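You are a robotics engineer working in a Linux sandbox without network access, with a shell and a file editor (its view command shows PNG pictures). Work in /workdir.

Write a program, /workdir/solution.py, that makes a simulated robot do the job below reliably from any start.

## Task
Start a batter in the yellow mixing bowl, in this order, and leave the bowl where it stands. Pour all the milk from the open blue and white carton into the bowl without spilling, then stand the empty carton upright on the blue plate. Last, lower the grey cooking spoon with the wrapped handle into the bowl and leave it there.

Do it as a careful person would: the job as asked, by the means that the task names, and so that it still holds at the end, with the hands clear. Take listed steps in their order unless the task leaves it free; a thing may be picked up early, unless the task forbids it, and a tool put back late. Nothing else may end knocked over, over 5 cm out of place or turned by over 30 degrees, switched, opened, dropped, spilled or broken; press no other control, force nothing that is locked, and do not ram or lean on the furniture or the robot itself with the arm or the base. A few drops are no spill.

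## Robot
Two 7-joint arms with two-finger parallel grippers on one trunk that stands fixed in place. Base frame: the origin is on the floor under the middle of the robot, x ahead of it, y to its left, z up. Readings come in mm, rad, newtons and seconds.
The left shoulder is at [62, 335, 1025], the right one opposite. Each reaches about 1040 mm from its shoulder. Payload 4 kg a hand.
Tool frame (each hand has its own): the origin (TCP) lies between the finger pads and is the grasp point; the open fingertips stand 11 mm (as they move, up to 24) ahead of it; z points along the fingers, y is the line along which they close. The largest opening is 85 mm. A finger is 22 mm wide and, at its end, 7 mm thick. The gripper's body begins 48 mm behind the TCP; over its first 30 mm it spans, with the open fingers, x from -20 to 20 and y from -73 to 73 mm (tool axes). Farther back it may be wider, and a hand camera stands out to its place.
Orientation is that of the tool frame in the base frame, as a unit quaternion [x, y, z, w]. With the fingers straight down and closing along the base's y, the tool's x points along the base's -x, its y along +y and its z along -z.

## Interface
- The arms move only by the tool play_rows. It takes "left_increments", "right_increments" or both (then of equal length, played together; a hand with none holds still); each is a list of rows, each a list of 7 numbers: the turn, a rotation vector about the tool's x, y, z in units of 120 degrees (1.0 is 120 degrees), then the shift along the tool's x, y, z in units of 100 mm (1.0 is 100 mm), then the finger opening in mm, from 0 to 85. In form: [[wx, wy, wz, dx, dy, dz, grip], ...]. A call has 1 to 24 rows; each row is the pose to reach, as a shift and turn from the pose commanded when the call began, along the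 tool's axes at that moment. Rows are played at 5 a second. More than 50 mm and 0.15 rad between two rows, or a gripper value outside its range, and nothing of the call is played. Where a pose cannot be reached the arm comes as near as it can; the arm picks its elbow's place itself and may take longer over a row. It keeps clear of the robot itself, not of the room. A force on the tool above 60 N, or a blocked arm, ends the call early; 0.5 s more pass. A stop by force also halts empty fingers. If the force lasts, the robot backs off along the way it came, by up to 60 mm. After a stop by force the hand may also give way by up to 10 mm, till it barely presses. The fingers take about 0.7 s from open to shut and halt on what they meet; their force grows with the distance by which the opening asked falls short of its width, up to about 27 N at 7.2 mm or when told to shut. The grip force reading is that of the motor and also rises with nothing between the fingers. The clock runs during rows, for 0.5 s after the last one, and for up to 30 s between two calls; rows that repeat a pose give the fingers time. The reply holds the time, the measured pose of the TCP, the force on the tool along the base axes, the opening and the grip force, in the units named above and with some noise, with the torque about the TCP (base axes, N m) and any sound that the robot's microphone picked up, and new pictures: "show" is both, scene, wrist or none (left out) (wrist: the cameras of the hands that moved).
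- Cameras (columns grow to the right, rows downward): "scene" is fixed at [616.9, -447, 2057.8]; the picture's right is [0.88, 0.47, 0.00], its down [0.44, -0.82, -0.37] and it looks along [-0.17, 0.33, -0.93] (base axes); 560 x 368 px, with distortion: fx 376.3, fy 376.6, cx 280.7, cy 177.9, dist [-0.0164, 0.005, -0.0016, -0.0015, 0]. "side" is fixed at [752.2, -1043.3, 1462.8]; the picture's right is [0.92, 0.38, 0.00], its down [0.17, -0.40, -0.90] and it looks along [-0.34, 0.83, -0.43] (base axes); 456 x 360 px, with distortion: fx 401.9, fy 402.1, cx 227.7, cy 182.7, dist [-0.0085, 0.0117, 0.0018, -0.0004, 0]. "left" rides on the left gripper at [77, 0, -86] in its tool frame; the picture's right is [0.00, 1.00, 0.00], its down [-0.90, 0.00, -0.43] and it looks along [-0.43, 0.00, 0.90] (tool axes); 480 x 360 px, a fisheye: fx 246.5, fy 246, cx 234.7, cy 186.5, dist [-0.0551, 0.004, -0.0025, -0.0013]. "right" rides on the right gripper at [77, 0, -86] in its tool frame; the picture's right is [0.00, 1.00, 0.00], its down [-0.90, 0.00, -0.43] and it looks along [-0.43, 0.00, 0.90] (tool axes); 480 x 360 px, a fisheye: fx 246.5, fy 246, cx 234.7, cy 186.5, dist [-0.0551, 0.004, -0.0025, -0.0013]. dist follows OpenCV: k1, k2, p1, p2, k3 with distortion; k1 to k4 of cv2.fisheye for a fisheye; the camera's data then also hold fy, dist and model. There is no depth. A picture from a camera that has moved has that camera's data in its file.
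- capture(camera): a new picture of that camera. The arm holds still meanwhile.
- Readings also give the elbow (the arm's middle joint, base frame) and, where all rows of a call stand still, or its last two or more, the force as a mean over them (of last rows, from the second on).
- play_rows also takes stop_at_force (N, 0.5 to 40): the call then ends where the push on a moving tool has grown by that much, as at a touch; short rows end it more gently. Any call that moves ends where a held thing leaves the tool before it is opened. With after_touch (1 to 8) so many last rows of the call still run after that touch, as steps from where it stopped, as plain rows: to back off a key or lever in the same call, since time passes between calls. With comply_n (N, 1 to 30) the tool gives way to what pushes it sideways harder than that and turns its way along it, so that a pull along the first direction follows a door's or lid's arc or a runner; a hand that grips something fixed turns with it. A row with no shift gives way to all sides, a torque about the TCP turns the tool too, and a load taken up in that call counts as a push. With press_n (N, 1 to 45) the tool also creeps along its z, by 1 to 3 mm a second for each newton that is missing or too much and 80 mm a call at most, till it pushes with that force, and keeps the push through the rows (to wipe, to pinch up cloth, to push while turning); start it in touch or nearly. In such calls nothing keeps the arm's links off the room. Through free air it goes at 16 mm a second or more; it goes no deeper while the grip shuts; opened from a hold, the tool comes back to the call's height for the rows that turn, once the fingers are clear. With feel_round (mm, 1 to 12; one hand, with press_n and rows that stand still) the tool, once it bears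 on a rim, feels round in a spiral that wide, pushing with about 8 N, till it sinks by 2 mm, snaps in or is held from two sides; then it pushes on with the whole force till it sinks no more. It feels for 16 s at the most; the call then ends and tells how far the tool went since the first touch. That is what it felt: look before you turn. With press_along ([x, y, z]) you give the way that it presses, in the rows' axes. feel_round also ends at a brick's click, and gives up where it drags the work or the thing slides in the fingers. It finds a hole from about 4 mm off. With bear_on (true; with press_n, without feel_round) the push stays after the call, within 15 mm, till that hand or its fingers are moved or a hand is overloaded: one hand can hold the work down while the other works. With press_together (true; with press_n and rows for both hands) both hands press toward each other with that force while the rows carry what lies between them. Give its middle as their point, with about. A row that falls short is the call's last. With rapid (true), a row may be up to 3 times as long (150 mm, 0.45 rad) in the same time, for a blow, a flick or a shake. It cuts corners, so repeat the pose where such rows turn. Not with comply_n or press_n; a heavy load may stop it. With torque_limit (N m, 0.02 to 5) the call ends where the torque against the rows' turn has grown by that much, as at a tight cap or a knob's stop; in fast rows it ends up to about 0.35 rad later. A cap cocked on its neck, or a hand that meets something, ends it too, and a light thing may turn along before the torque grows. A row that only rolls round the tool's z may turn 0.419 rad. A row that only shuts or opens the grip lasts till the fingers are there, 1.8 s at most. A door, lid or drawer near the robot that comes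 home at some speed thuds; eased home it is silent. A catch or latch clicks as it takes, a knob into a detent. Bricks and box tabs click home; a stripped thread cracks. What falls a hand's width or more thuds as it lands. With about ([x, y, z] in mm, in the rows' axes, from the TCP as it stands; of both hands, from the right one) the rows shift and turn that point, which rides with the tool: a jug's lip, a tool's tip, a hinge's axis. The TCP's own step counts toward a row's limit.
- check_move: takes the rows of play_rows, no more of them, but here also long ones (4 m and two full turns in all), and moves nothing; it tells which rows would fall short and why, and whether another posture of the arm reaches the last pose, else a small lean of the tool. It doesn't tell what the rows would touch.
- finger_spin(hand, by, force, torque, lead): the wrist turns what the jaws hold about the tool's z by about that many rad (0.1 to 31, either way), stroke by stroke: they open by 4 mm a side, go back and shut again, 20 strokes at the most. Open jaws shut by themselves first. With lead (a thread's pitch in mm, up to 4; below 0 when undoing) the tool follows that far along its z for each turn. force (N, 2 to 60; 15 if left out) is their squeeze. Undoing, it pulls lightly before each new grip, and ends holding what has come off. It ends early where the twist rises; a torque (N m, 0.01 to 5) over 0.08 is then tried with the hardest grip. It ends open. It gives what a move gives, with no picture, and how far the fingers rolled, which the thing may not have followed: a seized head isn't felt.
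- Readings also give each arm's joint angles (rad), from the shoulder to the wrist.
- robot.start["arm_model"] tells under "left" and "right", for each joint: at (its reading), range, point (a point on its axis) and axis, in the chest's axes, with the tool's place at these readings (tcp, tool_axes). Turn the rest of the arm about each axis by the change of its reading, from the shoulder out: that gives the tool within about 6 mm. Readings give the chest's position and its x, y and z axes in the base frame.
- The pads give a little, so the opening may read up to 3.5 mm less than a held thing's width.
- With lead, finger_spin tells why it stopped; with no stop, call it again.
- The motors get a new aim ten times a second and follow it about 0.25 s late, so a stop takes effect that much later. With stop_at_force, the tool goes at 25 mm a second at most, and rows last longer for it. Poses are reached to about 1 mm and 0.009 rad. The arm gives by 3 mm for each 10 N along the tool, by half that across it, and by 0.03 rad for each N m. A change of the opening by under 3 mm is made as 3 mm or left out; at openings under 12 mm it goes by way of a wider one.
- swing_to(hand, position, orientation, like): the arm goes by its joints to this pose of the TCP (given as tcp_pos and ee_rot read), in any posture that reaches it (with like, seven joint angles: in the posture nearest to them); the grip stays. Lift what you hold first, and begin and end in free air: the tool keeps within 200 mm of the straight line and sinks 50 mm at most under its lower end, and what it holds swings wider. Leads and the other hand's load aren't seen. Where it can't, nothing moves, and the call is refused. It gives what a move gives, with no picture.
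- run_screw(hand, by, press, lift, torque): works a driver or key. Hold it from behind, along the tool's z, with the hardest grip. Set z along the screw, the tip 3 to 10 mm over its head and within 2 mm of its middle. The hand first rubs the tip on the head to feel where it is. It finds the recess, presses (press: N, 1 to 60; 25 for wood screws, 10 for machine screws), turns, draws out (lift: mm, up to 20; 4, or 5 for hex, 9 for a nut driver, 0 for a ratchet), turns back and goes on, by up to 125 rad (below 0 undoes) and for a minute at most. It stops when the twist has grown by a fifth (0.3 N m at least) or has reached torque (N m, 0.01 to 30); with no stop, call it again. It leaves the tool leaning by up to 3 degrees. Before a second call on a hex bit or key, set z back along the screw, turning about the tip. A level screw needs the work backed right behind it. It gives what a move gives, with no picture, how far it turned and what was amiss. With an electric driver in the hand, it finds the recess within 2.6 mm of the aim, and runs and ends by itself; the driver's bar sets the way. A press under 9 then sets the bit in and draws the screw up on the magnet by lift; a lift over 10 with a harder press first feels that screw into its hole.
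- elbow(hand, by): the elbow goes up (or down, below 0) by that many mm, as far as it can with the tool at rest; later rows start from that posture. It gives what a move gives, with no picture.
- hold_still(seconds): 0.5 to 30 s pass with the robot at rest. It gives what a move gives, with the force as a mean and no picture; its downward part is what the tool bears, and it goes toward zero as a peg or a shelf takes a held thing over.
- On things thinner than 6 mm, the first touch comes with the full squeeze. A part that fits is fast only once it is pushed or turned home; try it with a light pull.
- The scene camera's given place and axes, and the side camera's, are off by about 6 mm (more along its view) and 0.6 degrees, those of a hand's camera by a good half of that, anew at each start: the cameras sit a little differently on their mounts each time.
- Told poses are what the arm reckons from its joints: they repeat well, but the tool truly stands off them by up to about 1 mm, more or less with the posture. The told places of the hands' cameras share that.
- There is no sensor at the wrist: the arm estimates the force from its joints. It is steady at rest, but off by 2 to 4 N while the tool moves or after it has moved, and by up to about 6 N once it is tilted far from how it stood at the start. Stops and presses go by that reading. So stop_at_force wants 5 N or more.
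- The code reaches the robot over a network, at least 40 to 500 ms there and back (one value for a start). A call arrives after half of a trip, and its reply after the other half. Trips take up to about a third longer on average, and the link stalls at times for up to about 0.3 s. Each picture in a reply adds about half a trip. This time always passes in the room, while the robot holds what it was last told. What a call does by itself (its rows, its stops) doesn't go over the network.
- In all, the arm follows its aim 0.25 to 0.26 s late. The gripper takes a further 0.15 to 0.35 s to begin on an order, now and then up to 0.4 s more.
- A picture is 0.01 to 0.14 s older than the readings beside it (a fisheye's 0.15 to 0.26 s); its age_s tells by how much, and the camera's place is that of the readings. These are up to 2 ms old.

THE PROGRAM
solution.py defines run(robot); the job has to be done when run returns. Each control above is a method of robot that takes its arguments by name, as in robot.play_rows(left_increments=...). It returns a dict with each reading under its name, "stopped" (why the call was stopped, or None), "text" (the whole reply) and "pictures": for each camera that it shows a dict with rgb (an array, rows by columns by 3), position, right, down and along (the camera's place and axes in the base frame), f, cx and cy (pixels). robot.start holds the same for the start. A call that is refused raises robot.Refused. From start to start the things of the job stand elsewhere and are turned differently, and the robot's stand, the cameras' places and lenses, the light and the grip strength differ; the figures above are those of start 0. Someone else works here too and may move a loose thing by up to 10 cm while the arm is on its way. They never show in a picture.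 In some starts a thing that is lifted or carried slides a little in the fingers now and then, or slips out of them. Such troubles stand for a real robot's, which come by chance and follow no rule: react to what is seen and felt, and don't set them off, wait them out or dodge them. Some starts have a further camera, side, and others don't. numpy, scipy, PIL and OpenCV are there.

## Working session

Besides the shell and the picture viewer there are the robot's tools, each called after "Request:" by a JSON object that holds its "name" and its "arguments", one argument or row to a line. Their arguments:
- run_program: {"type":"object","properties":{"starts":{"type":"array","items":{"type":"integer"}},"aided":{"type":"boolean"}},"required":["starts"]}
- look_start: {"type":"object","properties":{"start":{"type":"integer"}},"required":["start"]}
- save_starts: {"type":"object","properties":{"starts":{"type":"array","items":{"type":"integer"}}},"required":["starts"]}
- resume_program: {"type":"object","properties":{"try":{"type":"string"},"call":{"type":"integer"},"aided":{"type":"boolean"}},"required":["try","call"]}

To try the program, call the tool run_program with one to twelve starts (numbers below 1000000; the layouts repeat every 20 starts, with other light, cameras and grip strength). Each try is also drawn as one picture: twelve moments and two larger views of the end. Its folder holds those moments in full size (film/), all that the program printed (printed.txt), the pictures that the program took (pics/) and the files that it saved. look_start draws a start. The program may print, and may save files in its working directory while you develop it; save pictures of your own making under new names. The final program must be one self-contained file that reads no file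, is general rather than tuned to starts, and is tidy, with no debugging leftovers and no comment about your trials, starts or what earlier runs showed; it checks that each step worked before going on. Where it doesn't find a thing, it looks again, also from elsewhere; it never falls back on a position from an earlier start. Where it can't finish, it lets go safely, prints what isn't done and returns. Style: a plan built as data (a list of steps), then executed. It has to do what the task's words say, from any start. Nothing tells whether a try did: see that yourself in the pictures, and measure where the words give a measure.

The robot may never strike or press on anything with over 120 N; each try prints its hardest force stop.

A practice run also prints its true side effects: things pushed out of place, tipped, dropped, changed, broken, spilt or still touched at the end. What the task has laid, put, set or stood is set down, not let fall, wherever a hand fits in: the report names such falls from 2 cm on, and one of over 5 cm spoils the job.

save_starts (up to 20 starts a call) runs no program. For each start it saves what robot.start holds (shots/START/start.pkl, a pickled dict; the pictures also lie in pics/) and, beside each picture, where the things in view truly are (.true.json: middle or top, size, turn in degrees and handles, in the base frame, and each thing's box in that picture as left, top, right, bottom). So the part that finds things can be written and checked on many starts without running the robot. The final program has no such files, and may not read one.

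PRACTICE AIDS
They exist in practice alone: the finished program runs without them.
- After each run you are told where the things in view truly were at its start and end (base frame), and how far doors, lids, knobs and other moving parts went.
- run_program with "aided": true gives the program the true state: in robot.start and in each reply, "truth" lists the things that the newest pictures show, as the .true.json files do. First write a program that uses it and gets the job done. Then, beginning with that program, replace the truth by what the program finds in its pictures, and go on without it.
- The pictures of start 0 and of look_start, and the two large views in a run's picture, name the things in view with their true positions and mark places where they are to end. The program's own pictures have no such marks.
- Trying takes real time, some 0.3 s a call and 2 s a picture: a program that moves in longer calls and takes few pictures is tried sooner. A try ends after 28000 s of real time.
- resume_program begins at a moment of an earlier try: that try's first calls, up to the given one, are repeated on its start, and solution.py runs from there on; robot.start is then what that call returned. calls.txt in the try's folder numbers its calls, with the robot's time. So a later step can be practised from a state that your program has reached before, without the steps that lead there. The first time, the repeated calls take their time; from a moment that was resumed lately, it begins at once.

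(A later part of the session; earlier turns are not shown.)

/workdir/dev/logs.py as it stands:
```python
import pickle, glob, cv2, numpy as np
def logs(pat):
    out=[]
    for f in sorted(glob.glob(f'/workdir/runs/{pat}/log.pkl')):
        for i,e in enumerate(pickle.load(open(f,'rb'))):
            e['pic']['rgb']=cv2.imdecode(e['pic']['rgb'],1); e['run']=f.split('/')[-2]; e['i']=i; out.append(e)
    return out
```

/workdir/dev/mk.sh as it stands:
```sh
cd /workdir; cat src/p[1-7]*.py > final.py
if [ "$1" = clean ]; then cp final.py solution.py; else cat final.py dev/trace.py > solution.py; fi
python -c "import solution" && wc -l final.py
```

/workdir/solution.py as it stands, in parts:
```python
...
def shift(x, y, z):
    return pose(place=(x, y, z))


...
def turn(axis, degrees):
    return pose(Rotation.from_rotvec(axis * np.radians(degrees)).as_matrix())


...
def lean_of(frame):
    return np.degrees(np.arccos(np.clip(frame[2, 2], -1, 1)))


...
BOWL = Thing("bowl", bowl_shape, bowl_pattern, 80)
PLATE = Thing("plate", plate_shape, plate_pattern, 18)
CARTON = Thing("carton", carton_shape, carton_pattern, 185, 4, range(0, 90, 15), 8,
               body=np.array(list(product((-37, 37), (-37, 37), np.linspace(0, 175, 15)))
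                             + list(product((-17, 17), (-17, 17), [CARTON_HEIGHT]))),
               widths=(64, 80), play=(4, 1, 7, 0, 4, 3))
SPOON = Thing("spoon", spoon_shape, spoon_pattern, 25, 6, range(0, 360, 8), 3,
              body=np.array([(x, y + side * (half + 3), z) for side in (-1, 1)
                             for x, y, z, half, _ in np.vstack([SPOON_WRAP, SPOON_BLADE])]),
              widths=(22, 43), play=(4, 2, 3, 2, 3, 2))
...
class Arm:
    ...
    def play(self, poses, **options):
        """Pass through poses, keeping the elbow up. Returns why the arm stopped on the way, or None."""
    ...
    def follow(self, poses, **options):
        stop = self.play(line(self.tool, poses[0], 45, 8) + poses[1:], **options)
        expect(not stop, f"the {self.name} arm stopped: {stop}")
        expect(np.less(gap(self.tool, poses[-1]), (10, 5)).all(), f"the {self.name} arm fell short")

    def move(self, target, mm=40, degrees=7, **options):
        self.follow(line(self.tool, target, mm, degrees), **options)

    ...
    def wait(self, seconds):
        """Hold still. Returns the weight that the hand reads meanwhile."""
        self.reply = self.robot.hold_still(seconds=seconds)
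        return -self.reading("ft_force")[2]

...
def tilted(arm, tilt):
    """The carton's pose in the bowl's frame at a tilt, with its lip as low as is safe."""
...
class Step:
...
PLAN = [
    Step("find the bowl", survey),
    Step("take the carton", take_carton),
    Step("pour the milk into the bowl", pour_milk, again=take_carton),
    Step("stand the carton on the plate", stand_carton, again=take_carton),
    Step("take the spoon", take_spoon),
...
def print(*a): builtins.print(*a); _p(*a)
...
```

```bash
cd /workdir; cut -c1-200 runs/022_start16/trace.txt | head -30
cat > dev/inject.py <<'E'

# injected troubles, chosen by the start's bowl/carton layout through the environment-free counter
_survey, _take, _pour = survey, take_carton, pour_milk
_run3 = run
_MODE = {}
def _survey2(k):
    _survey(k)
    if _MODE['m'] == 'moved':
        for t, d, a in ((CARTON, _MODE['d'], 20), (PLATE, (-70, 60), 0), (SPOON, (70, 40), 15)):
            if t in k.seen: k.seen[t] = shift(*d, 0) @ k.seen[t] @ turn(Z, a)
def _pour2(k):
    if _MODE['m'] == 'moved' and not _MODE.get('done'):
        _MODE['done'] = 1; k.seen[BOWL] = shift(50, -60, 0) @ k.seen[BOWL]
    _pour(k)
PLAN[0].action = _survey2; PLAN[2].action = _pour2
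def run(robot):
    x = int(round(robot.start['truth'][0]['centre'][0] + sum(t['centre'][1] for t in robot.start['truth'] if t['name'] == 'blue milk carton')))
    c = [t['centre'] for t in robot.start['truth'] if t['name'] == 'yellow mixing bowl'][0]
    _MODE['m'] = 'blind' if c[1] < -30 else 'moved'
    _MODE['d'] = (60, -70) if c[1] < 0 else (-70, 40)
    builtins.print('MODE', _MODE)
    class R:
        start = robot.start; Refused = robot.Refused
        def capture(s, camera):
            r = robot.capture(camera=camera)
            if camera == 'scene' and _MODE['m'] == 'blind': r['pictures']['scene']['rgb'] = r['pictures']['scene']['rgb'] * 0 + 90
            return r
        def __getattr__(s, n): return getattr(robot, n)
    _run3(R())
E
bash dev/mk.sh; cat dev/inject.py >> solution.py
```

```text
       #0 check_grip right fit carton q0.14 [ 681.6 -305.1  993.9] yaw 32 lean 3.9 ERR [14.6  4.9 42.9] true yaw -61.0 tilt 5
       #0 check_grip right fit carton q0.09 [ 697.8 -297.3  972.4] yaw 23 lean 11.8 ERR [30.8 12.7 21.4] true yaw -61.0 tilt 5
Trying to find the bowl: the carton cannot be made out in the fingers.
  46.1 clear_hand/go_home play_ l [ 431  151 1220] w85.3 F[1.1, -5.8, -2.2]  el [  61  343 1445] [-1.   0.  -0.7  1.7 -1.   1.4  1.7] 
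  47.6 clear_hand/go_home/swing swing l [ 480  250 1220] w85.3 F[2.3, -5.5, -2.8]  el [  93  403 1438] [-1.1  0.2 -0.7  1.6 -0.8  1.5  1.7] 
  48.4 clear_hand/set_down play_ r [ 681 -305 1018] w72.9 F[0.3, -2.1, 3.9]  el [ 322 -363 1353] [-0.1  0.7  0.3  2.1  1.  -1.3 -0.5] 
  49.9 clear_hand/set_down play_ r [ 681 -305 1018] w72.9 F[0.6, -1.4, 0.0] STOP stopped in row 4 (right hand): the force on the tool changed el [ 321 -364 1353] [-0.1  0.7  0.3  2.1  1.  -1.3 -0.5] 
  51.4 clear_hand/set_down play_ r [ 681 -305 1018] w72.9 F[0.6, -1.4, 0.0] STOP stopped in row 4 (right hand): the force on the tool changed el [ 321 -365 1353] [-0.1  0.7  0.3  2.1  1.  -1.3 -0.5] 
      TRUTH moved carton [667.0, -310.0, 951.0] -61.0 -> [664.0, -312.0, 950.0] -61.0 3
  53.6 clear_hand/set_down/let_go/set_fingers play_ r [ 680 -305 1018] w79.6 F[0.0, -1.3, 0.8]  el [ 321 -365 1353] [-0.1  0.7  0.3  2.1  1.  -1.3 -0.5] 
  54.8 clear_hand/set_down/let_go/set_fingers play_ r [ 680 -305 1018] w85.3 F[0.3, -1.2, 0.0]  el [ 321 -365 1353] [-0.1  0.7  0.3  2.1  1.  -1.3 -0.5] 
      TRUTH moved carton [664.0, -312.0, 950.0] -61.0 -> [660.0, -314.0, 948.0] -59.0 0
  57.0 clear_hand/set_down/let_go play_ r [ 609 -348 1033] w85.3 F[2.5, -0.5, 1.3]  el [ 283 -395 1376] [-0.3  0.6  0.4  2.2  1.1 -1.4 -0.4] 
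  58.8 clear_hand/withdraw play_ r [ 609 -348 1152] w85.3 F[0.7, -0.9, 0.7]  el [ 175 -360 1428] [-0.2  0.3  0.4  2.1  1.3 -1.2 -0.8] 
  60.0 clear_hand/go_home play_ r [ 609 -348 1220] w85.3 F[0.2, -1.9, 0.4]  el [ 128 -349 1440] [-0.2  0.2  0.4  2.   1.4 -1.1 -1. ] 
  62.0 clear_hand/go_home/swing swing r [ 600 -400 1220] w85.3 F[1.1, 0.1, 1.8]  el [ 195 -381 1420] [-0.3  0.3  0.5  1.6  1.7 -1.5 -1.3] 
       #1 survey/spot scene search bowl q0.98 [483.7 -56.5 906.4] yaw 0 lean 0.0 ERR [-4.3  4.5  0.4] true yaw 90.0 tilt 0
       #1 survey/spot scene search plate q1.00 [882.9 -63.  860. ] yaw 0 lean 0.0 ERR [-6.1  1.   0. ] true yaw -97.0 tilt 0
       #1 survey/spot scene search carton q0.87 [ 653.6 -309.8  948.3] yaw 31 lean 0.0 ERR [-6.4  4.2  0.3] true yaw -59.0 tilt 0
       #1 survey/spot scene search spoon q0.80 [534.4 211.4 868. ] yaw -113 lean 0.0 ERR [-3.6  3.4  0. ] true yaw -112.0 tilt 8
  65.2 survey/swing swing l [ 431  150 1145] w85.3 F[1.4, -5.4, -3.2]  el [  78  371 1443] [-1.   0.1 -0.8  1.9 -1.   1.2  1.9] 
  66.0 survey/swing swing r [ 600 -400 1220] w85.3 F[1.5, -0.1, 1.8]  el [ 195 -381 1420] [-0.3  0.3  0.5  1.6  1.7 -1.5 -1.3] 
       #2 survey/locate/glance left fit bowl q0.83 [486.7 -62.2 906.4] yaw 0 lean 0.0 ERR [-1.3 -1.2  0.4] true yaw 90.0 tilt 0
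       #3 survey/glance left fit bowl q0.83 [486.8 -62.6 906. ] yaw 0 lean 0.0 ERR [-1.2 -1.6 -0. ] true yaw 90.0 tilt 0
  68.0 take_carton/grasp play_ r [ 557 -376 1110] w85.3 F[1.1, -2.4, 2.3]  el [ 173 -370 1428] [-0.3  0.3  0.5  2.2  1.5 -1.3 -0.7] 
       #4 take_carton/grasp/glance right fit carton q0.87 [ 656.2 -311.5  946.9] yaw 32 lean 0.0 ERR [-3.8  2.5 -1.1] true yaw -59.0 tilt 0
  75.1 take_carton/grasp play_ r [ 559 -373  953] w85.3 F[1.2, -1.2, 3.4]  el [ 341 -459 1310] [-0.4  0.8  0.4  2.3  1.2 -1.7 -0.1] 
       #5 take_carton/grasp/glance right fit carton q0.89 [ 658.4 -311.8  949.7] yaw 32 lean 0.0 ERR [-1.6  2.2  1.7] true yaw -59.0 tilt 0
  78.2 take_carton/grasp play_ r [ 608 -342  957] w85.3 F[0.3, -1.8, 0.4]  el [ 351 -422 1315] [-0.3  0.8  0.4  2.2  1.1 -1.6 -0.2] 
       #6 take_carton/grasp/glance right fit carton q0.93 [ 655.5 -313.8  950. ] yaw 31 lean 0.0 ERR [-4.5  0.2  2. ] true yaw -59.0 tilt 0
1054 final.py
```

Request:
{"name": "run_program", "arguments": {
  "starts": [1,2,9,13,0,10,7,8],
  "aided": true
}}

```text
start 1: the program ran to its end; ended at 168 s after 123 calls; force stops 0; side effects: none; picture: runs/023_start1/film.png
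truly, at the start (base frame, mm): blue milk carton middle [664.0, -371.0, 948.0], turned 166.0 degrees; yellow mixing bowl middle [538.0, -61.0, 906.0], turned 90.0 degrees; side plate middle [923.0, -152.0, 860.0], turned -112.0 degrees; grey cooking spoon middle [588.0, 208.0, 868.0], turned -112.0 degrees
truly, at the end (base frame, mm): blue milk carton middle [921.0, -150.0, 955.0], turned 126.0 degrees; yellow mixing bowl middle [538.0, -64.0, 906.0], turned 90.0 degrees; side plate middle [923.0, -152.0, 860.0], turned -112.0 degrees; grey cooking spoon middle [537.0, 2.0, 936.0], turned -89.0 degrees; carton cap middle [500.0, -270.0, 857.0], turned 90.0 degrees
truly, parts that move: middle shallow island drawer slides from 0 (shut) to 430 (open) mm: 0 at the start, 0 to 0 on the way, 0 at the end; left shallow island drawer slides from 0 (shut) to 430 (open) mm: 0 at the start, 0 to 0 on the way, 0 at the end
MODE {'m': 'blind', 'd': (60, -70)}
The milk and the spoon are in the bowl, and the carton stands on the plate.

start 2: the program ran to its end; ended at 186 s after 127 calls; force stops 0; side effects: none; picture: runs/023_start2/film.png
truly, at the start (base frame, mm): blue milk carton middle [590.0, -504.0, 948.0], turned -120.0 degrees; yellow mixing bowl middle [538.0, -61.0, 906.0], turned 90.0 degrees; side plate middle [895.0, -421.0, 860.0], turned 35.0 degrees; grey cooking spoon middle [588.0, 208.0, 868.0], turned -112.0 degrees
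truly, at the end (base frame, mm): blue milk carton middle [904.0, -426.0, 955.0], turned -160.0 degrees; yellow mixing bowl middle [538.0, -62.0, 906.0], turned 90.0 degrees; side plate middle [895.0, -421.0, 860.0], turned 35.0 degrees; grey cooking spoon middle [538.0, 3.0, 935.0], turned -90.0 degrees; carton cap middle [500.0, -270.0, 857.0], turned 90.0 degrees
truly, parts that move: middle shallow island drawer slides from 0 (shut) to 430 (open) mm: 0 at the start, 0 to 0 on the way, 0 at the end; left shallow island drawer slides from 0 (shut) to 430 (open) mm: 0 at the start, 0 to 0 on the way, 0 at the end
MODE {'m': 'blind', 'd': (60, -70)}
The milk and the spoon are in the bowl, and the carton stands on the plate.

start 9: the program ran to its end; ended at 174 s after 130 calls; force stops 0; side effects: none; picture: runs/023_start9/film.png
truly, at the start (base frame, mm): blue milk carton middle [536.0, -489.0, 948.0], turned 32.0 degrees; yellow mixing bowl middle [538.0, -61.0, 906.0], turned 90.0 degrees; side plate middle [828.0, -329.0, 860.0], turned 58.0 degrees; grey cooking spoon middle [588.0, 208.0, 868.0], turned -112.0 degrees; carton cap middle [500.0, -270.0, 857.0], turned 90.0 degrees
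truly, at the end (base frame, mm): blue milk carton middle [828.0, -330.0, 955.0], turned 27.0 degrees; yellow mixing bowl middle [538.0, -66.0, 906.0], turned 90.0 degrees; side plate middle [828.0, -329.0, 860.0], turned 57.0 degrees; grey cooking spoon middle [536.0, 0.0, 935.0], turned -90.0 degrees; carton cap middle [500.0, -270.0, 857.0], turned 90.0 degrees
truly, parts that move: middle shallow island drawer slides from 0 (shut) to 430 (open) mm: 0 at the start, 0 to 0 on the way, 0 at the end; left shallow island drawer slides from 0 (shut) to 430 (open) mm: 0 at the start, 0 to 0 on the way, 0 at the end
MODE {'m': 'blind', 'd': (60, -70)}
The milk and the spoon are in the bowl, and the carton stands on the plate.

start 13: the program ran to its end; ended at 207 s after 154 calls; force stops 0; side effects: none; picture: runs/023_start13/film.png
truly, at the start (base frame, mm): blue milk carton middle [808.0, -428.0, 948.0], turned 10.0 degrees; yellow mixing bowl middle [538.0, -61.0, 906.0], turned 90.0 degrees; side plate middle [826.0, -90.0, 860.0], turned -152.0 degrees; grey cooking spoon middle [588.0, 208.0, 868.0], turned -112.0 degrees
truly, at the end (base frame, mm): blue milk carton middle [826.0, -88.0, 955.0], turned 53.0 degrees; yellow mixing bowl middle [538.0, -66.0, 906.0], turned 90.0 degrees; side plate middle [826.0, -90.0, 860.0], turned -153.0 degrees; grey cooking spoon middle [537.0, 0.0, 935.0], turned -90.0 degrees; carton cap middle [500.0, -270.0, 857.0], turned 90.0 degrees
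truly, parts that move: middle shallow island drawer slides from 0 (shut) to 430 (open) mm: 0 at the start, 0 to 0 on the way, 0 at the end; left shallow island drawer slides from 0 (shut) to 430 (open) mm: 0 at the start, 0 to 0 on the way, 0 at the end
MODE {'m': 'blind', 'd': (60, -70)}
Trying to take the spoon: the spoon slipped out of the fingers.
The milk and the spoon are in the bowl, and the carton stands on the plate.

start 0: the program ran to its end; ended at 213 s after 125 calls; force stops 0; side effects: none; picture: runs/023_start0/film.png
truly, at the start (base frame, mm): blue milk carton middle [528.0, -424.0, 948.0], turned -93.0 degrees; yellow mixing bowl middle [488.0, -11.0, 906.0], turned 90.0 degrees; side plate middle [747.0, -198.0, 860.0], turned -2.0 degrees; grey cooking spoon middle [538.0, 258.0, 868.0], turned -112.0 degrees
truly, at the end (base frame, mm): blue milk carton middle [749.0, -195.0, 955.0], turned -136.0 degrees; yellow mixing bowl middle [488.0, -14.0, 906.0], turned 90.0 degrees; side plate middle [747.0, -198.0, 860.0], turned -2.0 degrees; grey cooking spoon middle [489.0, 53.0, 937.0], turned -89.0 degrees; carton cap middle [450.0, -220.0, 857.0], turned 90.0 degrees
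truly, parts that move: middle shallow island drawer slides from 0 (shut) to 430 (open) mm: 0 at the start, 0 to 0 on the way, 0 at the end
MODE {'m': 'moved', 'd': (60, -70)}
Trying to take the carton: the carton is not where it was.
The milk and the spoon are in the bowl, and the carton stands on the plate.

start 10: the program ran to its end; ended at 216 s after 161 calls; force stops 0; side effects: none; picture: runs/023_start10/film.png
truly, at the start (base frame, mm): blue milk carton middle [525.0, -456.0, 948.0], turned 85.0 degrees; yellow mixing bowl middle [538.0, -11.0, 906.0], turned 90.0 degrees; side plate middle [734.0, -440.0, 860.0], turned -91.0 degrees; grey cooking spoon middle [588.0, 258.0, 868.0], turned -112.0 degrees; carton cap middle [500.0, -220.0, 857.0], turned 90.0 degrees
truly, at the end (base frame, mm): blue milk carton middle [738.0, -441.0, 955.0], turned 20.0 degrees; yellow mixing bowl middle [538.0, -14.0, 906.0], turned 90.0 degrees; side plate middle [734.0, -440.0, 860.0], turned -91.0 degrees; grey cooking spoon middle [540.0, 53.0, 937.0], turned -88.0 degrees; carton cap middle [500.0, -220.0, 857.0], turned 90.0 degrees
truly, parts that move: middle shallow island drawer slides from 0 (shut) to 430 (open) mm: 0 at the start, 0 to 0 on the way, 0 at the end; left shallow island drawer slides from 0 (shut) to 430 (open) mm: 0 at the start, 0 to 0 on the way, 0 at the end
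MODE {'m': 'moved', 'd': (60, -70)}
Trying to take the carton: the carton is not where it was.
Trying to take the spoon: the spoon slid in the fingers.
The milk and the spoon are in the bowl, and the carton stands on the plate.

start 7: the program ran to its end; ended at 213 s after 132 calls; force stops 0; side effects: none; picture: runs/023_start7/film.png
truly, at the start (base frame, mm): blue milk carton middle [574.0, -421.0, 948.0], turned -12.0 degrees; yellow mixing bowl middle [538.0, 39.0, 906.0], turned 90.0 degrees; side plate middle [802.0, -283.0, 860.0], turned 67.0 degrees; grey cooking spoon middle [588.0, 308.0, 868.0], turned -112.0 degrees
truly, at the end (base frame, mm): blue milk carton middle [803.0, -279.0, 955.0], turned -55.0 degrees; yellow mixing bowl middle [538.0, 38.0, 906.0], turned 90.0 degrees; side plate middle [802.0, -283.0, 860.0], turned 67.0 degrees; grey cooking spoon middle [537.0, 104.0, 935.0], turned -92.0 degrees; carton cap middle [500.0, -170.0, 857.0], turned 90.0 degrees
truly, parts that move: middle shallow island drawer slides from 0 (shut) to 430 (open) mm: 0 at the start, 0 to 0 on the way, 0 at the end; left shallow island drawer slides from 0 (shut) to 430 (open) mm: 0 at the start, 0 to 0 on the way, 0 at the end
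MODE {'m': 'moved', 'd': (-70, 40)}
Trying to take the carton: the carton is not where it was.
The milk and the spoon are in the bowl, and the carton stands on the plate.

start 8: the program ran to its end; ended at 189 s after 124 calls; force stops 0; side effects: none; picture: runs/023_start8/film.png
truly, at the start (base frame, mm): blue milk carton middle [753.0, -359.0, 948.0], turned -98.0 degrees; yellow mixing bowl middle [538.0, 39.0, 906.0], turned 90.0 degrees; side plate middle [874.0, 54.0, 860.0], turned -149.0 degrees; grey cooking spoon middle [588.0, 308.0, 868.0], turned -112.0 degrees
truly, at the end (base frame, mm): blue milk carton middle [876.0, 56.0, 955.0], turned -34.0 degrees; yellow mixing bowl middle [538.0, 37.0, 906.0], turned 90.0 degrees; side plate middle [874.0, 54.0, 860.0], turned -149.0 degrees; grey cooking spoon middle [538.0, 102.0, 935.0], turned -91.0 degrees; carton cap middle [500.0, -170.0, 857.0], turned 90.0 degrees
truly, parts that move: middle shallow island drawer slides from 0 (shut) to 430 (open) mm: 0 at the start, 0 to 0 on the way, 0 at the end; left shallow island drawer slides from 0 (shut) to 430 (open) mm: 0 at the start, 0 to 0 on the way, 0 at the end
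MODE {'m': 'moved', 'd': (-70, 40)}
Trying to take the carton: the carton is not where it was.
The milk and the spoon are in the bowl, and the carton stands on the plate.
```

```bash
cd /workdir; grep -E "take_spoon|Trying" runs/023_start10/trace.txt | cut -c1-170 | sed -n 1,24p; for f in runs/021_*/trace.txt runs/023_*/trace.txt; do echo $f $(grep -E "take_spoon/lift/check_grip" $f | sed -E 's/.*lean ([0-9.]+) ERR.*tilt ([0-9]+)/\1:\2/' | tr '\n' ' '); done
```

```text
Trying to take the carton: the carton is not where it was.
       #31 take_spoon/locate/glance left fit bowl q0.98 [540.2 -11.5 906.5] yaw 0 lean 0.0 ERR [ 2.2 -0.5  0.5] true yaw 90.0 tilt 0
 136.7 take_spoon/look_over_spoon/travel play_ l [ 663  358 1077] w85.1 F[-0.6, 0.3, 0.7]  el [ 366  407 1303] [-0.2  0.9 -0.4  0.5  0.1  1.8  1.7] 
       #32 take_spoon/look_over_spoon/glance left fit spoon q0.09 [651.  300.  868.1] yaw -97 lean 0.0 ERR [63.  42.   0.1] true yaw -112.0 tilt 8
       #32 take_spoon/look_over_spoon/spot left search spoon q0.85 [587.  260.8 868.1] yaw -112 lean 0.0 ERR [-1.   2.8  0.1] true yaw -112.0 tilt 8
 138.8 take_spoon/grasp play_ l [ 609  316 1075] w85.1 F[-0.9, 0.7, 3.1]  el [ 318  401 1350] [-0.2  0.7 -0.5  0.8  0.1  1.7  1.8] 
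       #33 take_spoon/grasp/glance left fit spoon q0.84 [586.3 256.5 868.1] yaw -112 lean 0.0 ERR [-1.7 -1.5  0.1] true yaw -112.0 tilt 8
 144.3 take_spoon/grasp play_ l [631 362 966] w65.3 F[-0.4, 0.9, 0.7]  el [ 341  434 1320] [-0.3  0.8 -0.5  1.   0.2  1.5  1.9] 
       #34 take_spoon/grasp/glance left fit spoon q0.91 [587.8 257.3 868.1] yaw -112 lean 0.0 ERR [-0.2 -0.7  0.1] true yaw -112.0 tilt 8
 147.4 take_spoon/grasp play_ l [631 364 906] w65.3 F[0.4, 0.4, 2.8]  el [ 354  442 1304] [-0.3  0.8 -0.4  1.1  0.2  1.3  1.9] 
       #35 take_spoon/grasp/glance left fit spoon q0.87 [587.9 257.9 868.1] yaw -112 lean 0.0 ERR [-0.1 -0.1  0.1] true yaw -112.0 tilt 8
 149.2 take_spoon/grasp play_ l [631 365 876] w65.3 F[-0.7, 0.4, 0.6]  el [ 360  446 1296] [-0.4  0.9 -0.4  1.2  0.2  1.2  1.9] 
 151.1 take_spoon/grasp/set_fingers play_ l [631 365 876] w35.8 F[0.5, -0.6, 1.8]  el [ 360  445 1297] [-0.3  0.9 -0.4  1.2  0.2  1.2  1.9] 
       #36 take_spoon/grasp/check_grip left fit spoon q0.92 [587.9 258.8 868.2] yaw -112 lean 0.3 ERR [-0.1 -0.2  0.2] true yaw -112.0 tilt 8
 152.3 take_spoon/lift play_ l [631 365 888] w35.5 F[-1.4, 1.2, 0.1]  el [ 357  443 1301] [-0.3  0.9 -0.4  1.1  0.2  1.3  1.9] 
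       #37 take_spoon/lift/check_grip left fit spoon q0.93 [588.  259.5 868.7] yaw -112 lean 1.0 ERR [-0.  -0.5 -1.3] true yaw -112.0 tilt 9
Trying to take the spoon: the spoon slid in the fingers.
       #38 take_spoon/locate/glance left fit bowl q0.96 [540.2 -12.5 906.5] yaw 0 lean 0.0 ERR [ 2.2 -1.5  0.5] true yaw 90.0 tilt 0
 170.2 take_spoon/look_over_spoon/travel play_ l [ 611  314 1077] w85.1 F[0.4, 0.4, 0.9]  el [ 324  415 1341] [-0.3  0.7 -0.6  0.8  0.2  1.7  1.8] 
       #39 take_spoon/look_over_spoon/glance left fit spoon q0.87 [587.8 259.5 868.1] yaw -112 lean 0.0 ERR [ 0.8 -0.5  0.1] true yaw -112.0 tilt 8
 171.1 take_spoon/grasp play_ l [ 610  315 1076] w85.1 F[0.3, 0.4, -0.5]  el [ 323  416 1342] [-0.3  0.7 -0.6  0.8  0.2  1.7  1.8] 
       #40 take_spoon/grasp/glance left fit spoon q0.84 [586.8 257.3 868.1] yaw -112 lean 0.0 ERR [-0.2 -2.7  0.1] true yaw -112.0 tilt 8
 176.7 take_spoon/grasp play_ l [631 364 966] w65.3 F[-0.7, 1.1, 1.1]  el [ 342  451 1313] [-0.4  0.8 -0.6  1.   0.3  1.5  1.9] 
       #41 take_spoon/grasp/glance left fit spoon q0.92 [586.8 258.7 868.1] yaw -112 lean 0.0 ERR [-0.2 -1.3  0.1] true yaw -112.0 tilt 8
runs/021_start13/trace.txt 0.6:8 5.0:11 1.2:7 0.5:8 0.2:8 1.2:7
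runs/021_start16/trace.txt
runs/021_start23/trace.txt 2.2:5 0.2:7 0.3:7 0.7:7
runs/021_start24/trace.txt 0.8:6 0.1:7 1.4:7 0.3:6
runs/021_start28/trace.txt 0.9:8 0.3:7 0.7:7 2.6:11
runs/021_start29/trace.txt 0.7:7 1.1:7 1.4:6 0.2:5
runs/021_start30/trace.txt 0.6:8 0.3:8 0.5:8 0.4:8
runs/021_start31/trace.txt 1.6:6 0.8:7 0.5:7 0.5:6
runs/021_start32/trace.txt 1.7:8 1.3:9 0.3:10 2.3:11
runs/021_start34/trace.txt 2.4:5 0.7:7 0.3:8 0.2:8
runs/021_start35/trace.txt 1.5:8 1.0:9 0.8:9 0.7:8
runs/021_start37/trace.txt 2.2:7 0.1:9 0.9:9 0.2:8
runs/023_start0/trace.txt 0.4:9 0.1:8 0.5:9 0.2:8
runs/023_start1/trace.txt 1.2:7 0.5:8 1.3:8 1.1:7
runs/023_start10/trace.txt 1.0:9 1.8:6 0.7:8 0.6:8 0.5:7
runs/023_start13/trace.txt 2.1:6 0.5:7 0.3:7 0.9:10 3.4:10 1.0:7 3.4:11
runs/023_start2/trace.txt 2.6:7 1.2:10 0.4:11 0.4:11
runs/023_start7/trace.txt 0.6:8 0.8:8 0.1:7 0.9:7
runs/023_start8/trace.txt 1.2:6 0.3:7 0.4:7 0.0:7
runs/023_start9/trace.txt 1.2:9 0.2:9 0.6:9 0.3:9
```

```bash
cd /workdir; python - <<'E'
import sys; sys.path.insert(0,'dev')
from logs import logs
L=logs('023_start8')
print(L[0]['truth']); print(L[-1]['truth'])
E
grep -E "pour_milk|stand_carton" runs/023_start8/trace.txt | cut -c1-150; ls runs/023_start8 runs/023_start8/film; cat final.py | sed -n 835,900p
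```

```text
{'carton': {'name': 'blue milk carton', 'centre': [753.0, -359.0, 948.0], 'size': [74.0, 74.0, 197.0], 'yaw': -98.0, 'tilt': 0, 'foot_top_z': [850.0, 1047.0]}, 'bowl': {'name': 'yellow mixing bowl', 'centre': [538.0, 39.0, 906.0], 'size': [281.0, 281.0, 113.0], 'yaw': 90.0, 'tilt': 0, 'foot_top_z': [850.0, 963.0]}, 'plate': {'name': 'side plate', 'centre': [874.0, 54.0, 860.0], 'size': [200.0, 197.0, 20.0], 'yaw': -149.0, 'tilt': 0, 'foot_top_z': [850.0, 870.0]}, 'spoon': {'name': 'grey cooking spoon', 'centre': [588.0, 308.0, 868.0], 'size': [324.0, 61.0, 39.0], 'yaw': -112.0, 'tilt': 8, 'foot_top_z': [842.0, 894.0]}}
{'carton': {'name': 'blue milk carton', 'centre': [876.0, 56.0, 955.0], 'size': [74.0, 74.0, 197.0], 'yaw': -34.0, 'tilt': 0, 'foot_top_z': [856.0, 1053.0]}, 'bowl': {'name': 'yellow mixing bowl', 'centre': [538.0, 37.0, 906.0], 'size': [281.0, 281.0, 113.0], 'yaw': 90.0, 'tilt': 0, 'foot_top_z': [850.0, 963.0]}, 'plate': {'name': 'side plate', 'centre': [874.0, 54.0, 860.0], 'size': [200.0, 197.0, 20.0], 'yaw': -149.0, 'tilt': 0, 'foot_top_z': [850.0, 870.0]}, 'spoon': {'name': 'grey cooking spoon', 'centre': [538.0, 102.0, 935.0], 'size': [324.0, 61.0, 39.0], 'yaw': -91.0, 'tilt': 28, 'foot_top_z': [842.0, 1027.0]}}
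  60.7 pour_milk/travel play_ l [ 537  180 1138] w85.3 F[-0.8, 1.7, -0.8]  el [ 174  461 1408] [-0.8  0.4 -0.8  1.6 -0.7  1.1  1.7] 
       #13 pour_milk/bring/locate/glance left fit bowl q0.10 [587.2 -22.1 906.4] yaw 0 lean 0.0 ERR [ 49.2 -61.1   0.4] true yaw 90.0 tilt 0
       #13 pour_milk/bring/locate/spot left search bowl q0.93 [540.4  36.8 906.4] yaw 0 lean 0.0 ERR [ 2.4 -2.2  0.4] true yaw 90.0 tilt 0
  64.5 pour_milk/bring play_ r [ 667 -132 1111] w73.9 F[-0.8, -5.2, -6.3]  el [ 229 -271 1406] [ 0.4  0.4  0.5  2.1  0.9 -1.  -0.7] 
  66.6 pour_milk/bring play_ r [ 614    3 1112] w73.9 F[0.5, -4.2, -5.2]  el [ 262 -254 1386] [ 0.4  0.5  0.4  1.9  1.2 -1.2 -0.8] 
       #14 pour_milk/bring/check_grip right fit carton q0.77 [ 614.2    2.6 1104. ] yaw 66 lean 0.5 ERR [ 1.2 -0.4 -1. ] true yaw -24.0 tilt 1
       #15 pour_milk/bring/locate/glance left fit bowl q0.92 [539.7  36.5 906.4] yaw 0 lean 0.0 ERR [ 1.7 -2.5  0.4] true yaw 90.0 tilt 0
  69.8 pour_milk/bring play_ r [ 658  -18 1094] w73.1 F[0.3, -4.1, -5.6]  el [ 291 -242 1365] [ 0.4  0.6  0.4  1.8  1.1 -1.3 -0.1] 
       #16 pour_milk/bring/check_grip right fit carton q0.74 [ 662.5  -20.1 1087.8] yaw 66 lean 35.1 ERR [ 1.5 -1.1 -0.2] true yaw -24.0 tilt 35
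       #17 pour_milk/bring/locate/glance left fit bowl q0.94 [539.9  36.4 906.4] yaw 0 lean 0.0 ERR [ 1.9 -2.6  0.4] true yaw 90.0 tilt 0
  72.5 pour_milk play_ r [ 672  -26 1054] w73.1 F[-0.3, -4.1, -6.7]  el [ 326 -221 1332] [ 0.4  0.7  0.5  1.9  0.9 -1.4  0.3] 
  75.6 pour_milk play_ r [ 676  -27 1061] w73.1 F[-0.6, -6.6, -6.0]  el [ 328 -206 1325] [ 0.5  0.8  0.5  1.9  0.9 -1.4  0.6] 
  78.7 pour_milk play_ r [ 670  -25 1061] w73.1 F[0.2, -5.3, -4.8]  el [ 334 -193 1313] [ 0.5  0.8  0.6  1.9  0.8 -1.5  0.9] 
  80.6 pour_milk play_ r [ 662  -20 1064] w73.7 F[0.9, -4.8, -3.9]  el [ 330 -183 1312] [ 0.5  0.8  0.6  1.9  0.8 -1.6  1.1] 
  83.7 pour_milk play_ r [ 620   -1 1078] w73.9 F[1.0, -5.2, -3.7]  el [ 318 -147 1302] [ 0.6  0.8  0.7  2.   0.7 -1.7  1.6] 
  85.9 pour_milk play_ r [ 558   27 1102] w73.9 F[1.1, -5.5, -3.9]  el [ 282 -121 1314] [ 0.8  0.8  0.8  2.2  0.7 -1.9  2.2] 
  88.1 pour_milk/wait hold_ r [ 558   27 1102] w73.9 F[1.1, -5.6, -3.9]  el [ 282 -121 1314] [ 0.8  0.8  0.8  2.2  0.7 -1.9  2.2] 
  90.3 pour_milk/wait hold_ r [ 558   27 1102] w73.9 F[1.1, -5.6, -3.9]  el [ 282 -121 1314] [ 0.8  0.8  0.8  2.2  0.7 -1.9  2.2] 
  93.4 pour_milk play_ r [ 663  -21 1066] w73.9 F[-1.5, -5.0, -3.5]  el [ 332 -194 1316] [ 0.5  0.8  0.5  1.9  0.8 -1.5  1.1] 
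  96.5 pour_milk play_ r [ 663  -21 1070] w73.9 F[0.5, -4.5, -2.7]  el [ 311 -246 1352] [ 0.3  0.7  0.4  1.8  1.  -1.3  0. ] 
  97.4 pour_milk play_ r [ 658  -19 1096] w73.9 F[-0.3, -5.1, -2.0]  el [ 291 -253 1368] [ 0.3  0.6  0.4  1.8  1.1 -1.2 -0.1] 
  99.9 pour_milk play_ r [ 614    1 1111] w73.9 F[2.2, -5.3, -2.4]  el [ 267 -268 1386] [ 0.3  0.5  0.3  1.9  1.2 -1.2 -0.8] 
       #20 stand_carton/check_grip right fit carton q0.73 [ 614.7    0.8 1102.9] yaw 65 lean 0.0 ERR [ 0.7 -1.2 -1.1] true yaw -25.0 tilt 0
 102.8 stand_carton/travel play_ l [ 554  201 1138] w85.3 F[0.3, -2.1, -0.7]  el [  28  305 1444] [-0.9 -0.1 -0.9  2.1 -1.1  0.3  1.1] 
       #21 stand_carton/bring/locate/glance left fit plate q0.02 [810.9 109.5 860. ] yaw 0 lean 0.0 ERR [-63.1  55.5   0. ] true yaw -149.0 tilt 0
       #21 stand_carton/bring/locate/spot left search plate q1.00 [876.8  54.6 860. ] yaw 0 lean 0.0 ERR [2.8 0.6 0. ] true yaw -149.0 tilt 0
 106.6 stand_carton/bring play_ r [ 856   51 1111] w73.9 F[-0.4, -4.1, -2.8]  el [ 391 -225 1262] [ 0.3  1.   0.3  1.   1.3 -0.9 -1.3] 
 107.7 stand_carton/bring play_ r [ 876   55 1111] w73.9 F[-0.4, -4.3, -1.7]  el [ 402 -223 1245] [ 0.3  1.   0.3  0.9  1.3 -0.9 -1.4] 
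       #22 stand_carton/bring/check_grip right fit carton q0.74 [ 876.4   54.9 1103.1] yaw 56 lean 0.2 ERR [ 1.4 -1.1 -0.9] true yaw -34.0 tilt 0
       #23 stand_carton/bring/locate/glance left fit plate q1.00 [877.1  54.7 860. ] yaw 0 lean 0.0 ERR [3.1 0.7 0. ] true yaw -149.0 tilt 0
 110.4 stand_carton/bring play_ r [878  55 990] w73.9 F[0.3, -2.9, -0.6]  el [ 431 -219 1190] [ 0.3  1.2  0.3  0.9  1.1 -0.9 -1.1] 
       #24 stand_carton/bring/check_grip right fit carton q0.72 [877.6  54.5 981.3] yaw 55 lean 0.2 ERR [ 1.6 -1.5  0.3] true yaw -34.0 tilt 0
       #25 stand_carton/bring/locate/glance left fit plate q1.00 [876.7  54.8 860. ] yaw 0 lean 0.0 ERR [2.7 0.8 0. ] true yaw -149.0 tilt 0
 112.0 stand_carton/set_down play_ r [877  56 989] w73.9 F[0.9, -3.7, -3.0]  el [ 432 -220 1188] [ 0.3  1.2  0.3  0.9  1.1 -0.9 -1.1] 
 115.1 stand_carton/set_down play_ r [877  56 966] w73.9 F[0.5, -4.6, -1.6]  el [ 438 -220 1174] [ 0.3  1.2  0.3  0.9  1.1 -0.9 -1. ] 
 117.3 stand_carton/set_down play_ r [877  56 962] w73.9 F[0.6, -4.1, -1.3] STOP stopped in row 7 (right hand): the force on the tool changed el [ 438
 119.1 stand_carton/set_down/let_go/set_fingers play_ r [877  56 962] w80.3 F[0.6, -4.1, -2.4]  el [ 438 -220 1173] [ 0.3  1.2  0.3  0.9  1.1 -0.9 -1.
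 120.4 stand_carton/set_down/let_go/set_fingers play_ r [877  56 962] w85.3 F[0.6, -4.0, -2.4]  el [ 438 -220 1173] [ 0.3  1.2  0.3  0.9  1.1 -0.9 -1.
 122.8 stand_carton/set_down/let_go play_ r [830 -14 975] w85.3 F[0.2, -4.6, -2.9]  el [ 421 -254 1228] [ 0.2  1.1  0.2  1.2  1.1 -1.1 -0.9] 
       #26 stand_carton right fit carton q0.81 [877.9  54.7 953. ] yaw 57 lean 0.3 ERR [ 1.9 -1.3 -2. ] true yaw -34.0 tilt 0
 125.0 stand_carton/withdraw play_ r [ 830  -14 1095] w85.3 F[-0.6, -6.1, -2.2]  el [ 380 -257 1288] [ 0.2  0.9  0.3  1.2  1.2 -1.  -1.1] 
 126.7 stand_carton/go_home play_ r [ 831  -15 1220] w85.3 F[-0.1, -4.7, -2.0]  el [ 351 -263 1322] [ 0.2  0.8  0.3  1.   1.4 -1.  -1.5] 
 129.4 stand_carton/go_home/swing swing r [ 600 -400 1220] w85.3 F[-1.4, -2.5, -2.5]  el [ 203 -373 1418] [-0.2  0.4  0.6  1.6  1.7 -1.6 -1.3] 
       #27 stand_carton/locate/glance left fit plate q0.85 [876.7  54.9 860. ] yaw 0 lean 0.0 ERR [2.7 0.9 0. ] true yaw -149.0 tilt 0
runs/023_start8:
calls.txt
film
film.png
log.pkl
pics
printed.txt
solution.py
trace.txt

runs/023_start8/film:
00_0s.png
01_6s.png
02_32s.png
03_49s.png
04_67s.png
05_79s.png
06_100s.png
07_115s.png
08_137s.png
09_155s.png
10_179s.png
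11_189s.png
    overview = kitchen.view()
    from_above = [thing for thing in (BOWL, PLATE, CARTON, SPOON) if kitchen.spot(thing, overview)]
    kitchen.left.swing(watch_bowl(kitchen))
    kitchen.right.swing(HOMES["right"])
    rough = kitchen.seen[BOWL]
    kitchen.locate(BOWL)
    expect(kitchen.glance(BOWL, kitchen.view(kitchen.left), height=8), "the bowl cannot be made out from close by")
    if BOWL in from_above and spacing(rough, kitchen.seen[BOWL]) < 40:
        error = (place_of(rough) - place_of(kitchen.seen[BOWL])) * (1, 1, 0)
        kitchen.scene_error += error
        kitchen.seen.update({thing: shift(*-error) @ kitchen.seen[thing] for thing in from_above[1:]})
    kitchen.set_level(kitchen.seen[BOWL][2, 3])


def ways_to_carton(arm, carton):
    """The ways to take the carton by two of its faces, those that suit the arm best first."""
    handiest = arm.outward(carton) + 25
    ways = []
    for side, askew, back in product((0, 90, -90), (0, -7, 7, -14, 14, -21, 21), (115, BACK_OFF)):
        frame = facing(CARTON, carton, handiest + side) @ turn(Z, askew)
        off = (yaw_of(frame) - handiest + 180) % 360 - 180
        stages = [shift(-back, 0, 260) @ pointing(15)]
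        stages += [shift(-distance, 0, 0) @ CARTON_GRIP for distance in (back, 60, 15, 0)]
        if -70 < off < 90:
            ways.append((abs(askew) + 0.1 * abs(off) - 0.3 * back, frame @ stages))
    return [way for _, way in sorted(ways, key=lambda rated: rated[0])]


def take_carton(kitchen):
    """Grip the carton from the side and lift it."""
    arm = kitchen.right
    kitchen.grasp(arm, CARTON, ways_to_carton(arm, kitchen.recall(CARTON, arm)), WIDE_OPEN)
    if not kitchen.poured:
        kitchen.set_level(kitchen.seen[CARTON][2, 3])
    for height, mm in ((15, 5), (60, 10), (CARRY, 15)):
        kitchen.lift(arm, height, mm)


def squared(arm):
    """The carton's pose in a frame at its foot that faces the way of the fingers."""
    return turn(Z, -bearing(arm.grip[:3, 2]))


def tilted(arm, tilt):
    """The carton's pose in the bowl's frame at a tilt, with its lip as low as is safe."""
    short_of_middle = np.interp(tilt, (40, 90, 130, 180), (65, 55, 30, -10))
    carton = shift(0, -short_of_middle, 0) @ turn(X, -tilt) @ shift(0, -17, -CARTON_HEIGHT) @ squared(arm)
    points = np.vstack([apply(carton, CARTON.body), apply(carton @ arm.grip, HAND)])
    least = np.interp(np.hypot(*points.T[:2]), (80, 105, 165, 230), (125, 135, 135, 30))
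    return up((least - points[:, 2]).max() + np.interp(tilt, (0, 40), (20, 0))) @ carton


def pour_milk(kitchen):
    """Turn the carton over above the bowl, slowly while the milk runs, until it has drained."""
    arm = kitchen.right
    kitchen.left.travel(watch_bowl(kitchen))
    bowl = kitchen.bring(arm, BOWL, (65, 80, 50, 95, 35), [tilted(arm, 0), tilted(arm, 35)],
                         [tilted(arm, tilt) for tilt in (80, 120, 160)])
    kitchen.bare_floor = min(kitchen.bare_floor, floor_lightness(kitchen))
    tilt = 35
    for end, step in POURING:
        poses = [bowl @ tilted(arm, t) @ arm.grip for t in np.linspace(tilt, end, round((end - tilt) / step) + 1)]
        arm.way_back += poses[:-1:4]
        arm.follow(poses[1:])
        tilt = end
    weights = [arm.wait(1.5), arm.wait(1.5)]
```

```bash
cd /workdir; cat > dev/drain.py <<'E'

def _again(k):
    arm = k.right
    def snap(n):
        arm.wait(3)
        p = k.robot.capture(camera="left")["pictures"]["left"]
        cv2.imwrite(f"drain_{n}.png", p["rgb"][..., ::-1])
        builtins.print(n, "weight", arm.wait(2))
    bowl = k.seen[BOWL] @ turn(Z, 65)
    arm.move(bowl @ tilted(arm, 0) @ arm.grip); snap("a")
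    arm.follow([bowl @ tilted(arm, t) @ arm.grip for t in range(5, 161, 5)]); snap("b160")
    arm.play([bowl @ tilted(arm, t) @ arm.grip for t in range(162, 181, 2)])
    p = k.robot.capture(camera="left")["pictures"]["left"]; cv2.imwrite("drain_c180.png", p["rgb"][..., ::-1])
    builtins.print("lean", lean_of(arm.load)); arm.wait(8)
    arm.follow([bowl @ tilted(arm, t) @ arm.grip for t in range(175, -1, -5)]); snap("d")
PLAN[3:] = [Step("drain test", _again), PLAN[3]]
E
bash dev/mk.sh; cat dev/drain.py >> solution.py
```

```text
1054 final.py
```

Request:
{"name": "run_program", "arguments": {
  "starts": [0,3],
  "aided": true
}}

```text
start 0: the program ran to its end; ended at 186 s after 94 calls; force stops 0; side effects: none; picture: runs/024_start0/film.png
truly, at the start (base frame, mm): blue milk carton middle [528.0, -424.0, 948.0], turned -93.0 degrees; yellow mixing bowl middle [488.0, -11.0, 906.0], turned 90.0 degrees; side plate middle [747.0, -198.0, 860.0], turned -2.0 degrees; grey cooking spoon middle [538.0, 258.0, 868.0], turned -112.0 degrees
truly, at the end (base frame, mm): blue milk carton middle [749.0, -196.0, 955.0], turned -138.0 degrees; yellow mixing bowl middle [488.0, -11.0, 906.0], turned 90.0 degrees; side plate middle [747.0, -198.0, 860.0], turned -2.0 degrees; grey cooking spoon middle [538.0, 258.0, 868.0], turned -112.0 degrees; carton cap middle [450.0, -220.0, 857.0], turned 90.0 degrees
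truly, parts that move: middle shallow island drawer slides from 0 (shut) to 430 (open) mm: 0 at the start, 0 to 0 on the way, 0 at the end; left shallow island drawer slides from 0 (shut) to 430 (open) mm: 0 at the start, 0 to 0 on the way, 0 at the end
a weight -0.7
b160 weight -2.7
lean 179.76069633647168
d weight -0.3
The milk and the spoon are in the bowl, and the carton stands on the plate.

start 3: the program ran to its end; ended at 151 s after 89 calls; force stops 0; side effects: none; picture: runs/024_start3/film.png
truly, at the start (base frame, mm): blue milk carton middle [830.0, -247.0, 948.0], turned -36.0 degrees; yellow mixing bowl middle [538.0, -11.0, 906.0], turned 90.0 degrees; side plate middle [847.0, 8.0, 860.0], turned -39.0 degrees; grey cooking spoon middle [588.0, 258.0, 868.0], turned -112.0 degrees; carton cap middle [500.0, -220.0, 857.0], turned 90.0 degrees
truly, at the end (base frame, mm): blue milk carton middle [849.0, 9.0, 955.0], turned -42.0 degrees; yellow mixing bowl middle [538.0, -11.0, 906.0], turned 90.0 degrees; side plate middle [847.0, 8.0, 860.0], turned -39.0 degrees; grey cooking spoon middle [588.0, 258.0, 868.0], turned -112.0 degrees; carton cap middle [500.0, -220.0, 857.0], turned 90.0 degrees
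truly, parts that move: middle shallow island drawer slides from 0 (shut) to 430 (open) mm: 0 at the start, 0 to 0 on the way, 0 at the end; left shallow island drawer slides from 0 (shut) to 430 (open) mm: 0 at the start, 0 to 0 on the way, 0 at the end
a weight 0.5
b160 weight -0.3
lean 179.709595452586
d weight -0.4
The milk and the spoon are in the bowl, and the carton stands on the plate.
```

```bash
cd /workdir; python - <<'E'
import cv2,glob,numpy as np
rows=[]
for s in (0,3):
    ims=[cv2.imread(glob.glob(f'runs/024_start{s}/**/drain_{n}.png',recursive=True)[0]) for n in ('a','b160','c180','d')]
    rows.append(np.hstack([cv2.resize(i[20:260,120:360],None,fx=1.5,fy=1.5,interpolation=cv2.INTER_CUBIC) for i in ims]))
    for i in (ims[0],ims[3]):
        lab=cv2.cvtColor(cv2.GaussianBlur(i,(0,0),1).astype(np.float32)/255,cv2.COLOR_BGR2Lab)
        m=((lab[...,0]>55)&(lab[...,2]<22)).astype(np.uint8); n,l,st,c=cv2.connectedComponentsWithStats(m)
        print(s,[(st[k,4],c[k].round()) for k in range(1,n) if st[k,4]>300 and abs(c[k][0]-240)<50])
cv2.imwrite('pics/z.png',np.vstack(rows))
E
```

```text
0 [(np.int32(5140), array([235., 185.])), (np.int32(2848), array([223., 311.]))]
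0 [(np.int32(5142), array([235., 185.])), (np.int32(2874), array([223., 311.]))]
3 [(np.int32(15141), array([286.,  48.])), (np.int32(5129), array([234., 185.])), (np.int32(526), array([201., 225.])), (np.int32(2291), array([222., 311.]))]
3 [(np.int32(14908), array([287.,  48.])), (np.int32(5126), array([234., 185.])), (np.int32(505), array([201., 225.])), (np.int32(2280), array([222., 311.]))]
```

View /workdir/pics/z.png

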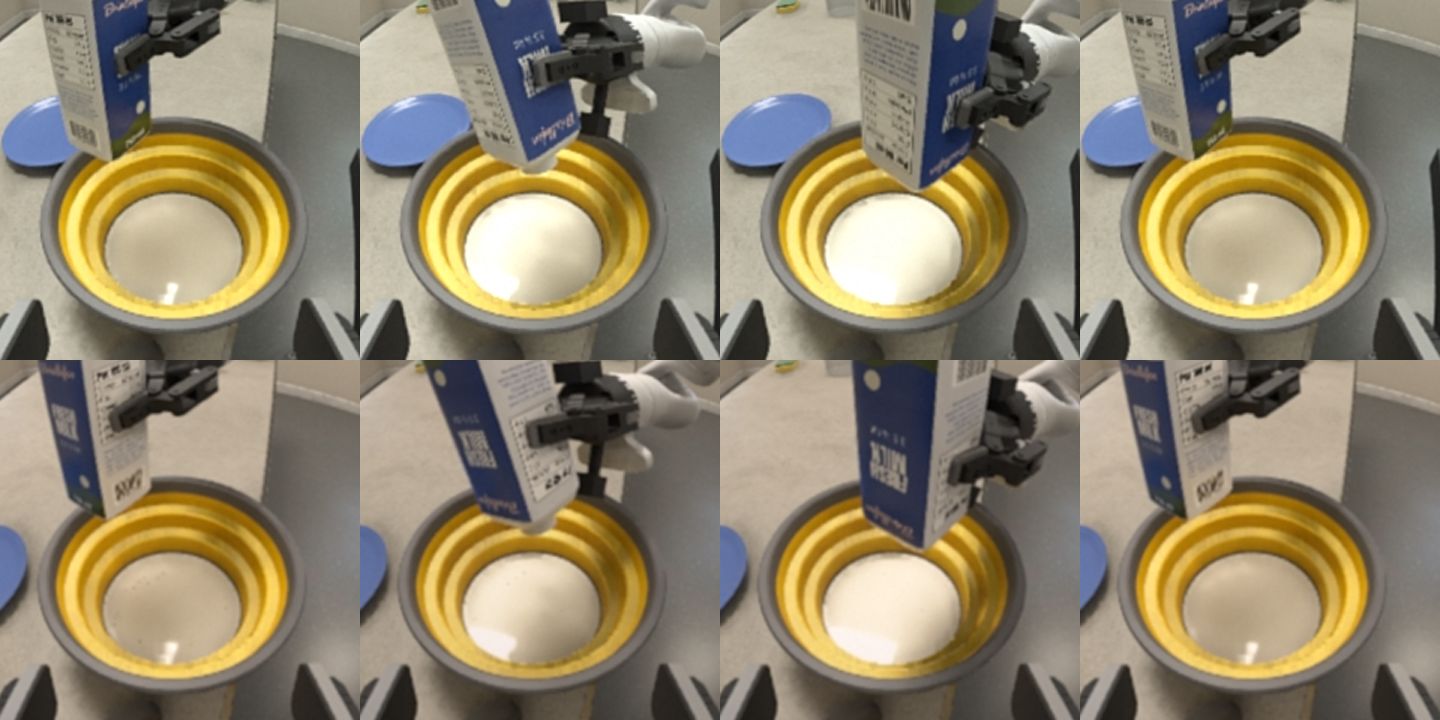

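Request:
{"name": "save_starts", "arguments": {
  "starts": [100,101,102,103,104,105,106,107,108,109,110,111,112,113,114,115,116,117,118,119]
}}

```text
shots/100: start.pkl, pics/000_scene.true.json, pics/000_right.true.json, pics/000_left.true.json, pics/000_side.true.json
shots/101: start.pkl, pics/000_scene.true.json, pics/000_right.true.json, pics/000_left.true.json, pics/000_side.true.json
shots/102: start.pkl, pics/000_scene.true.json, pics/000_right.true.json, pics/000_left.true.json, pics/000_side.true.json
shots/103: start.pkl, pics/000_scene.true.json, pics/000_right.true.json, pics/000_left.true.json, pics/000_side.true.json
shots/104: start.pkl, pics/000_scene.true.json, pics/000_right.true.json, pics/000_left.true.json, pics/000_side.true.json
shots/105: start.pkl, pics/000_scene.true.json, pics/000_right.true.json, pics/000_left.true.json, pics/000_side.true.json
shots/106: start.pkl, pics/000_scene.true.json, pics/000_right.true.json, pics/000_left.true.json, pics/000_side.true.json
shots/107: start.pkl, pics/000_scene.true.json, pics/000_right.true.json, pics/000_left.true.json, pics/000_side.true.json
shots/108: start.pkl, pics/000_scene.true.json, pics/000_right.true.json, pics/000_left.true.json, pics/000_side.true.json
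shots/109: start.pkl, pics/000_scene.true.json, pics/000_right.true.json, pics/000_left.true.json, pics/000_side.true.json
shots/110: start.pkl, pics/000_scene.true.json, pics/000_right.true.json, pics/000_left.true.json, pics/000_side.true.json
shots/111: start.pkl, pics/000_scene.true.json, pics/000_right.true.json, pics/000_left.true.json, pics/000_side.true.json
shots/112: start.pkl, pics/000_scene.true.json, pics/000_right.true.json, pics/000_left.true.json, pics/000_side.true.json
shots/113: start.pkl, pics/000_scene.true.json, pics/000_right.true.json, pics/000_left.true.json, pics/000_side.true.json
shots/114: start.pkl, pics/000_scene.true.json, pics/000_right.true.json, pics/000_left.true.json, pics/000_side.true.json
shots/115: start.pkl, pics/000_scene.true.json, pics/000_right.true.json, pics/000_left.true.json, pics/000_side.true.json
shots/116: start.pkl, pics/000_scene.true.json, pics/000_right.true.json, pics/000_left.true.json, pics/000_side.true.json
shots/117: start.pkl, pics/000_scene.true.json, pics/000_right.true.json, pics/000_left.true.json, pics/000_side.true.json
shots/118: start.pkl, pics/000_scene.true.json, pics/000_right.true.json, pics/000_left.true.json, pics/000_side.true.json
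shots/119: start.pkl, pics/000_scene.true.json, pics/000_right.true.json, pics/000_left.true.json, pics/000_side.true.json
```

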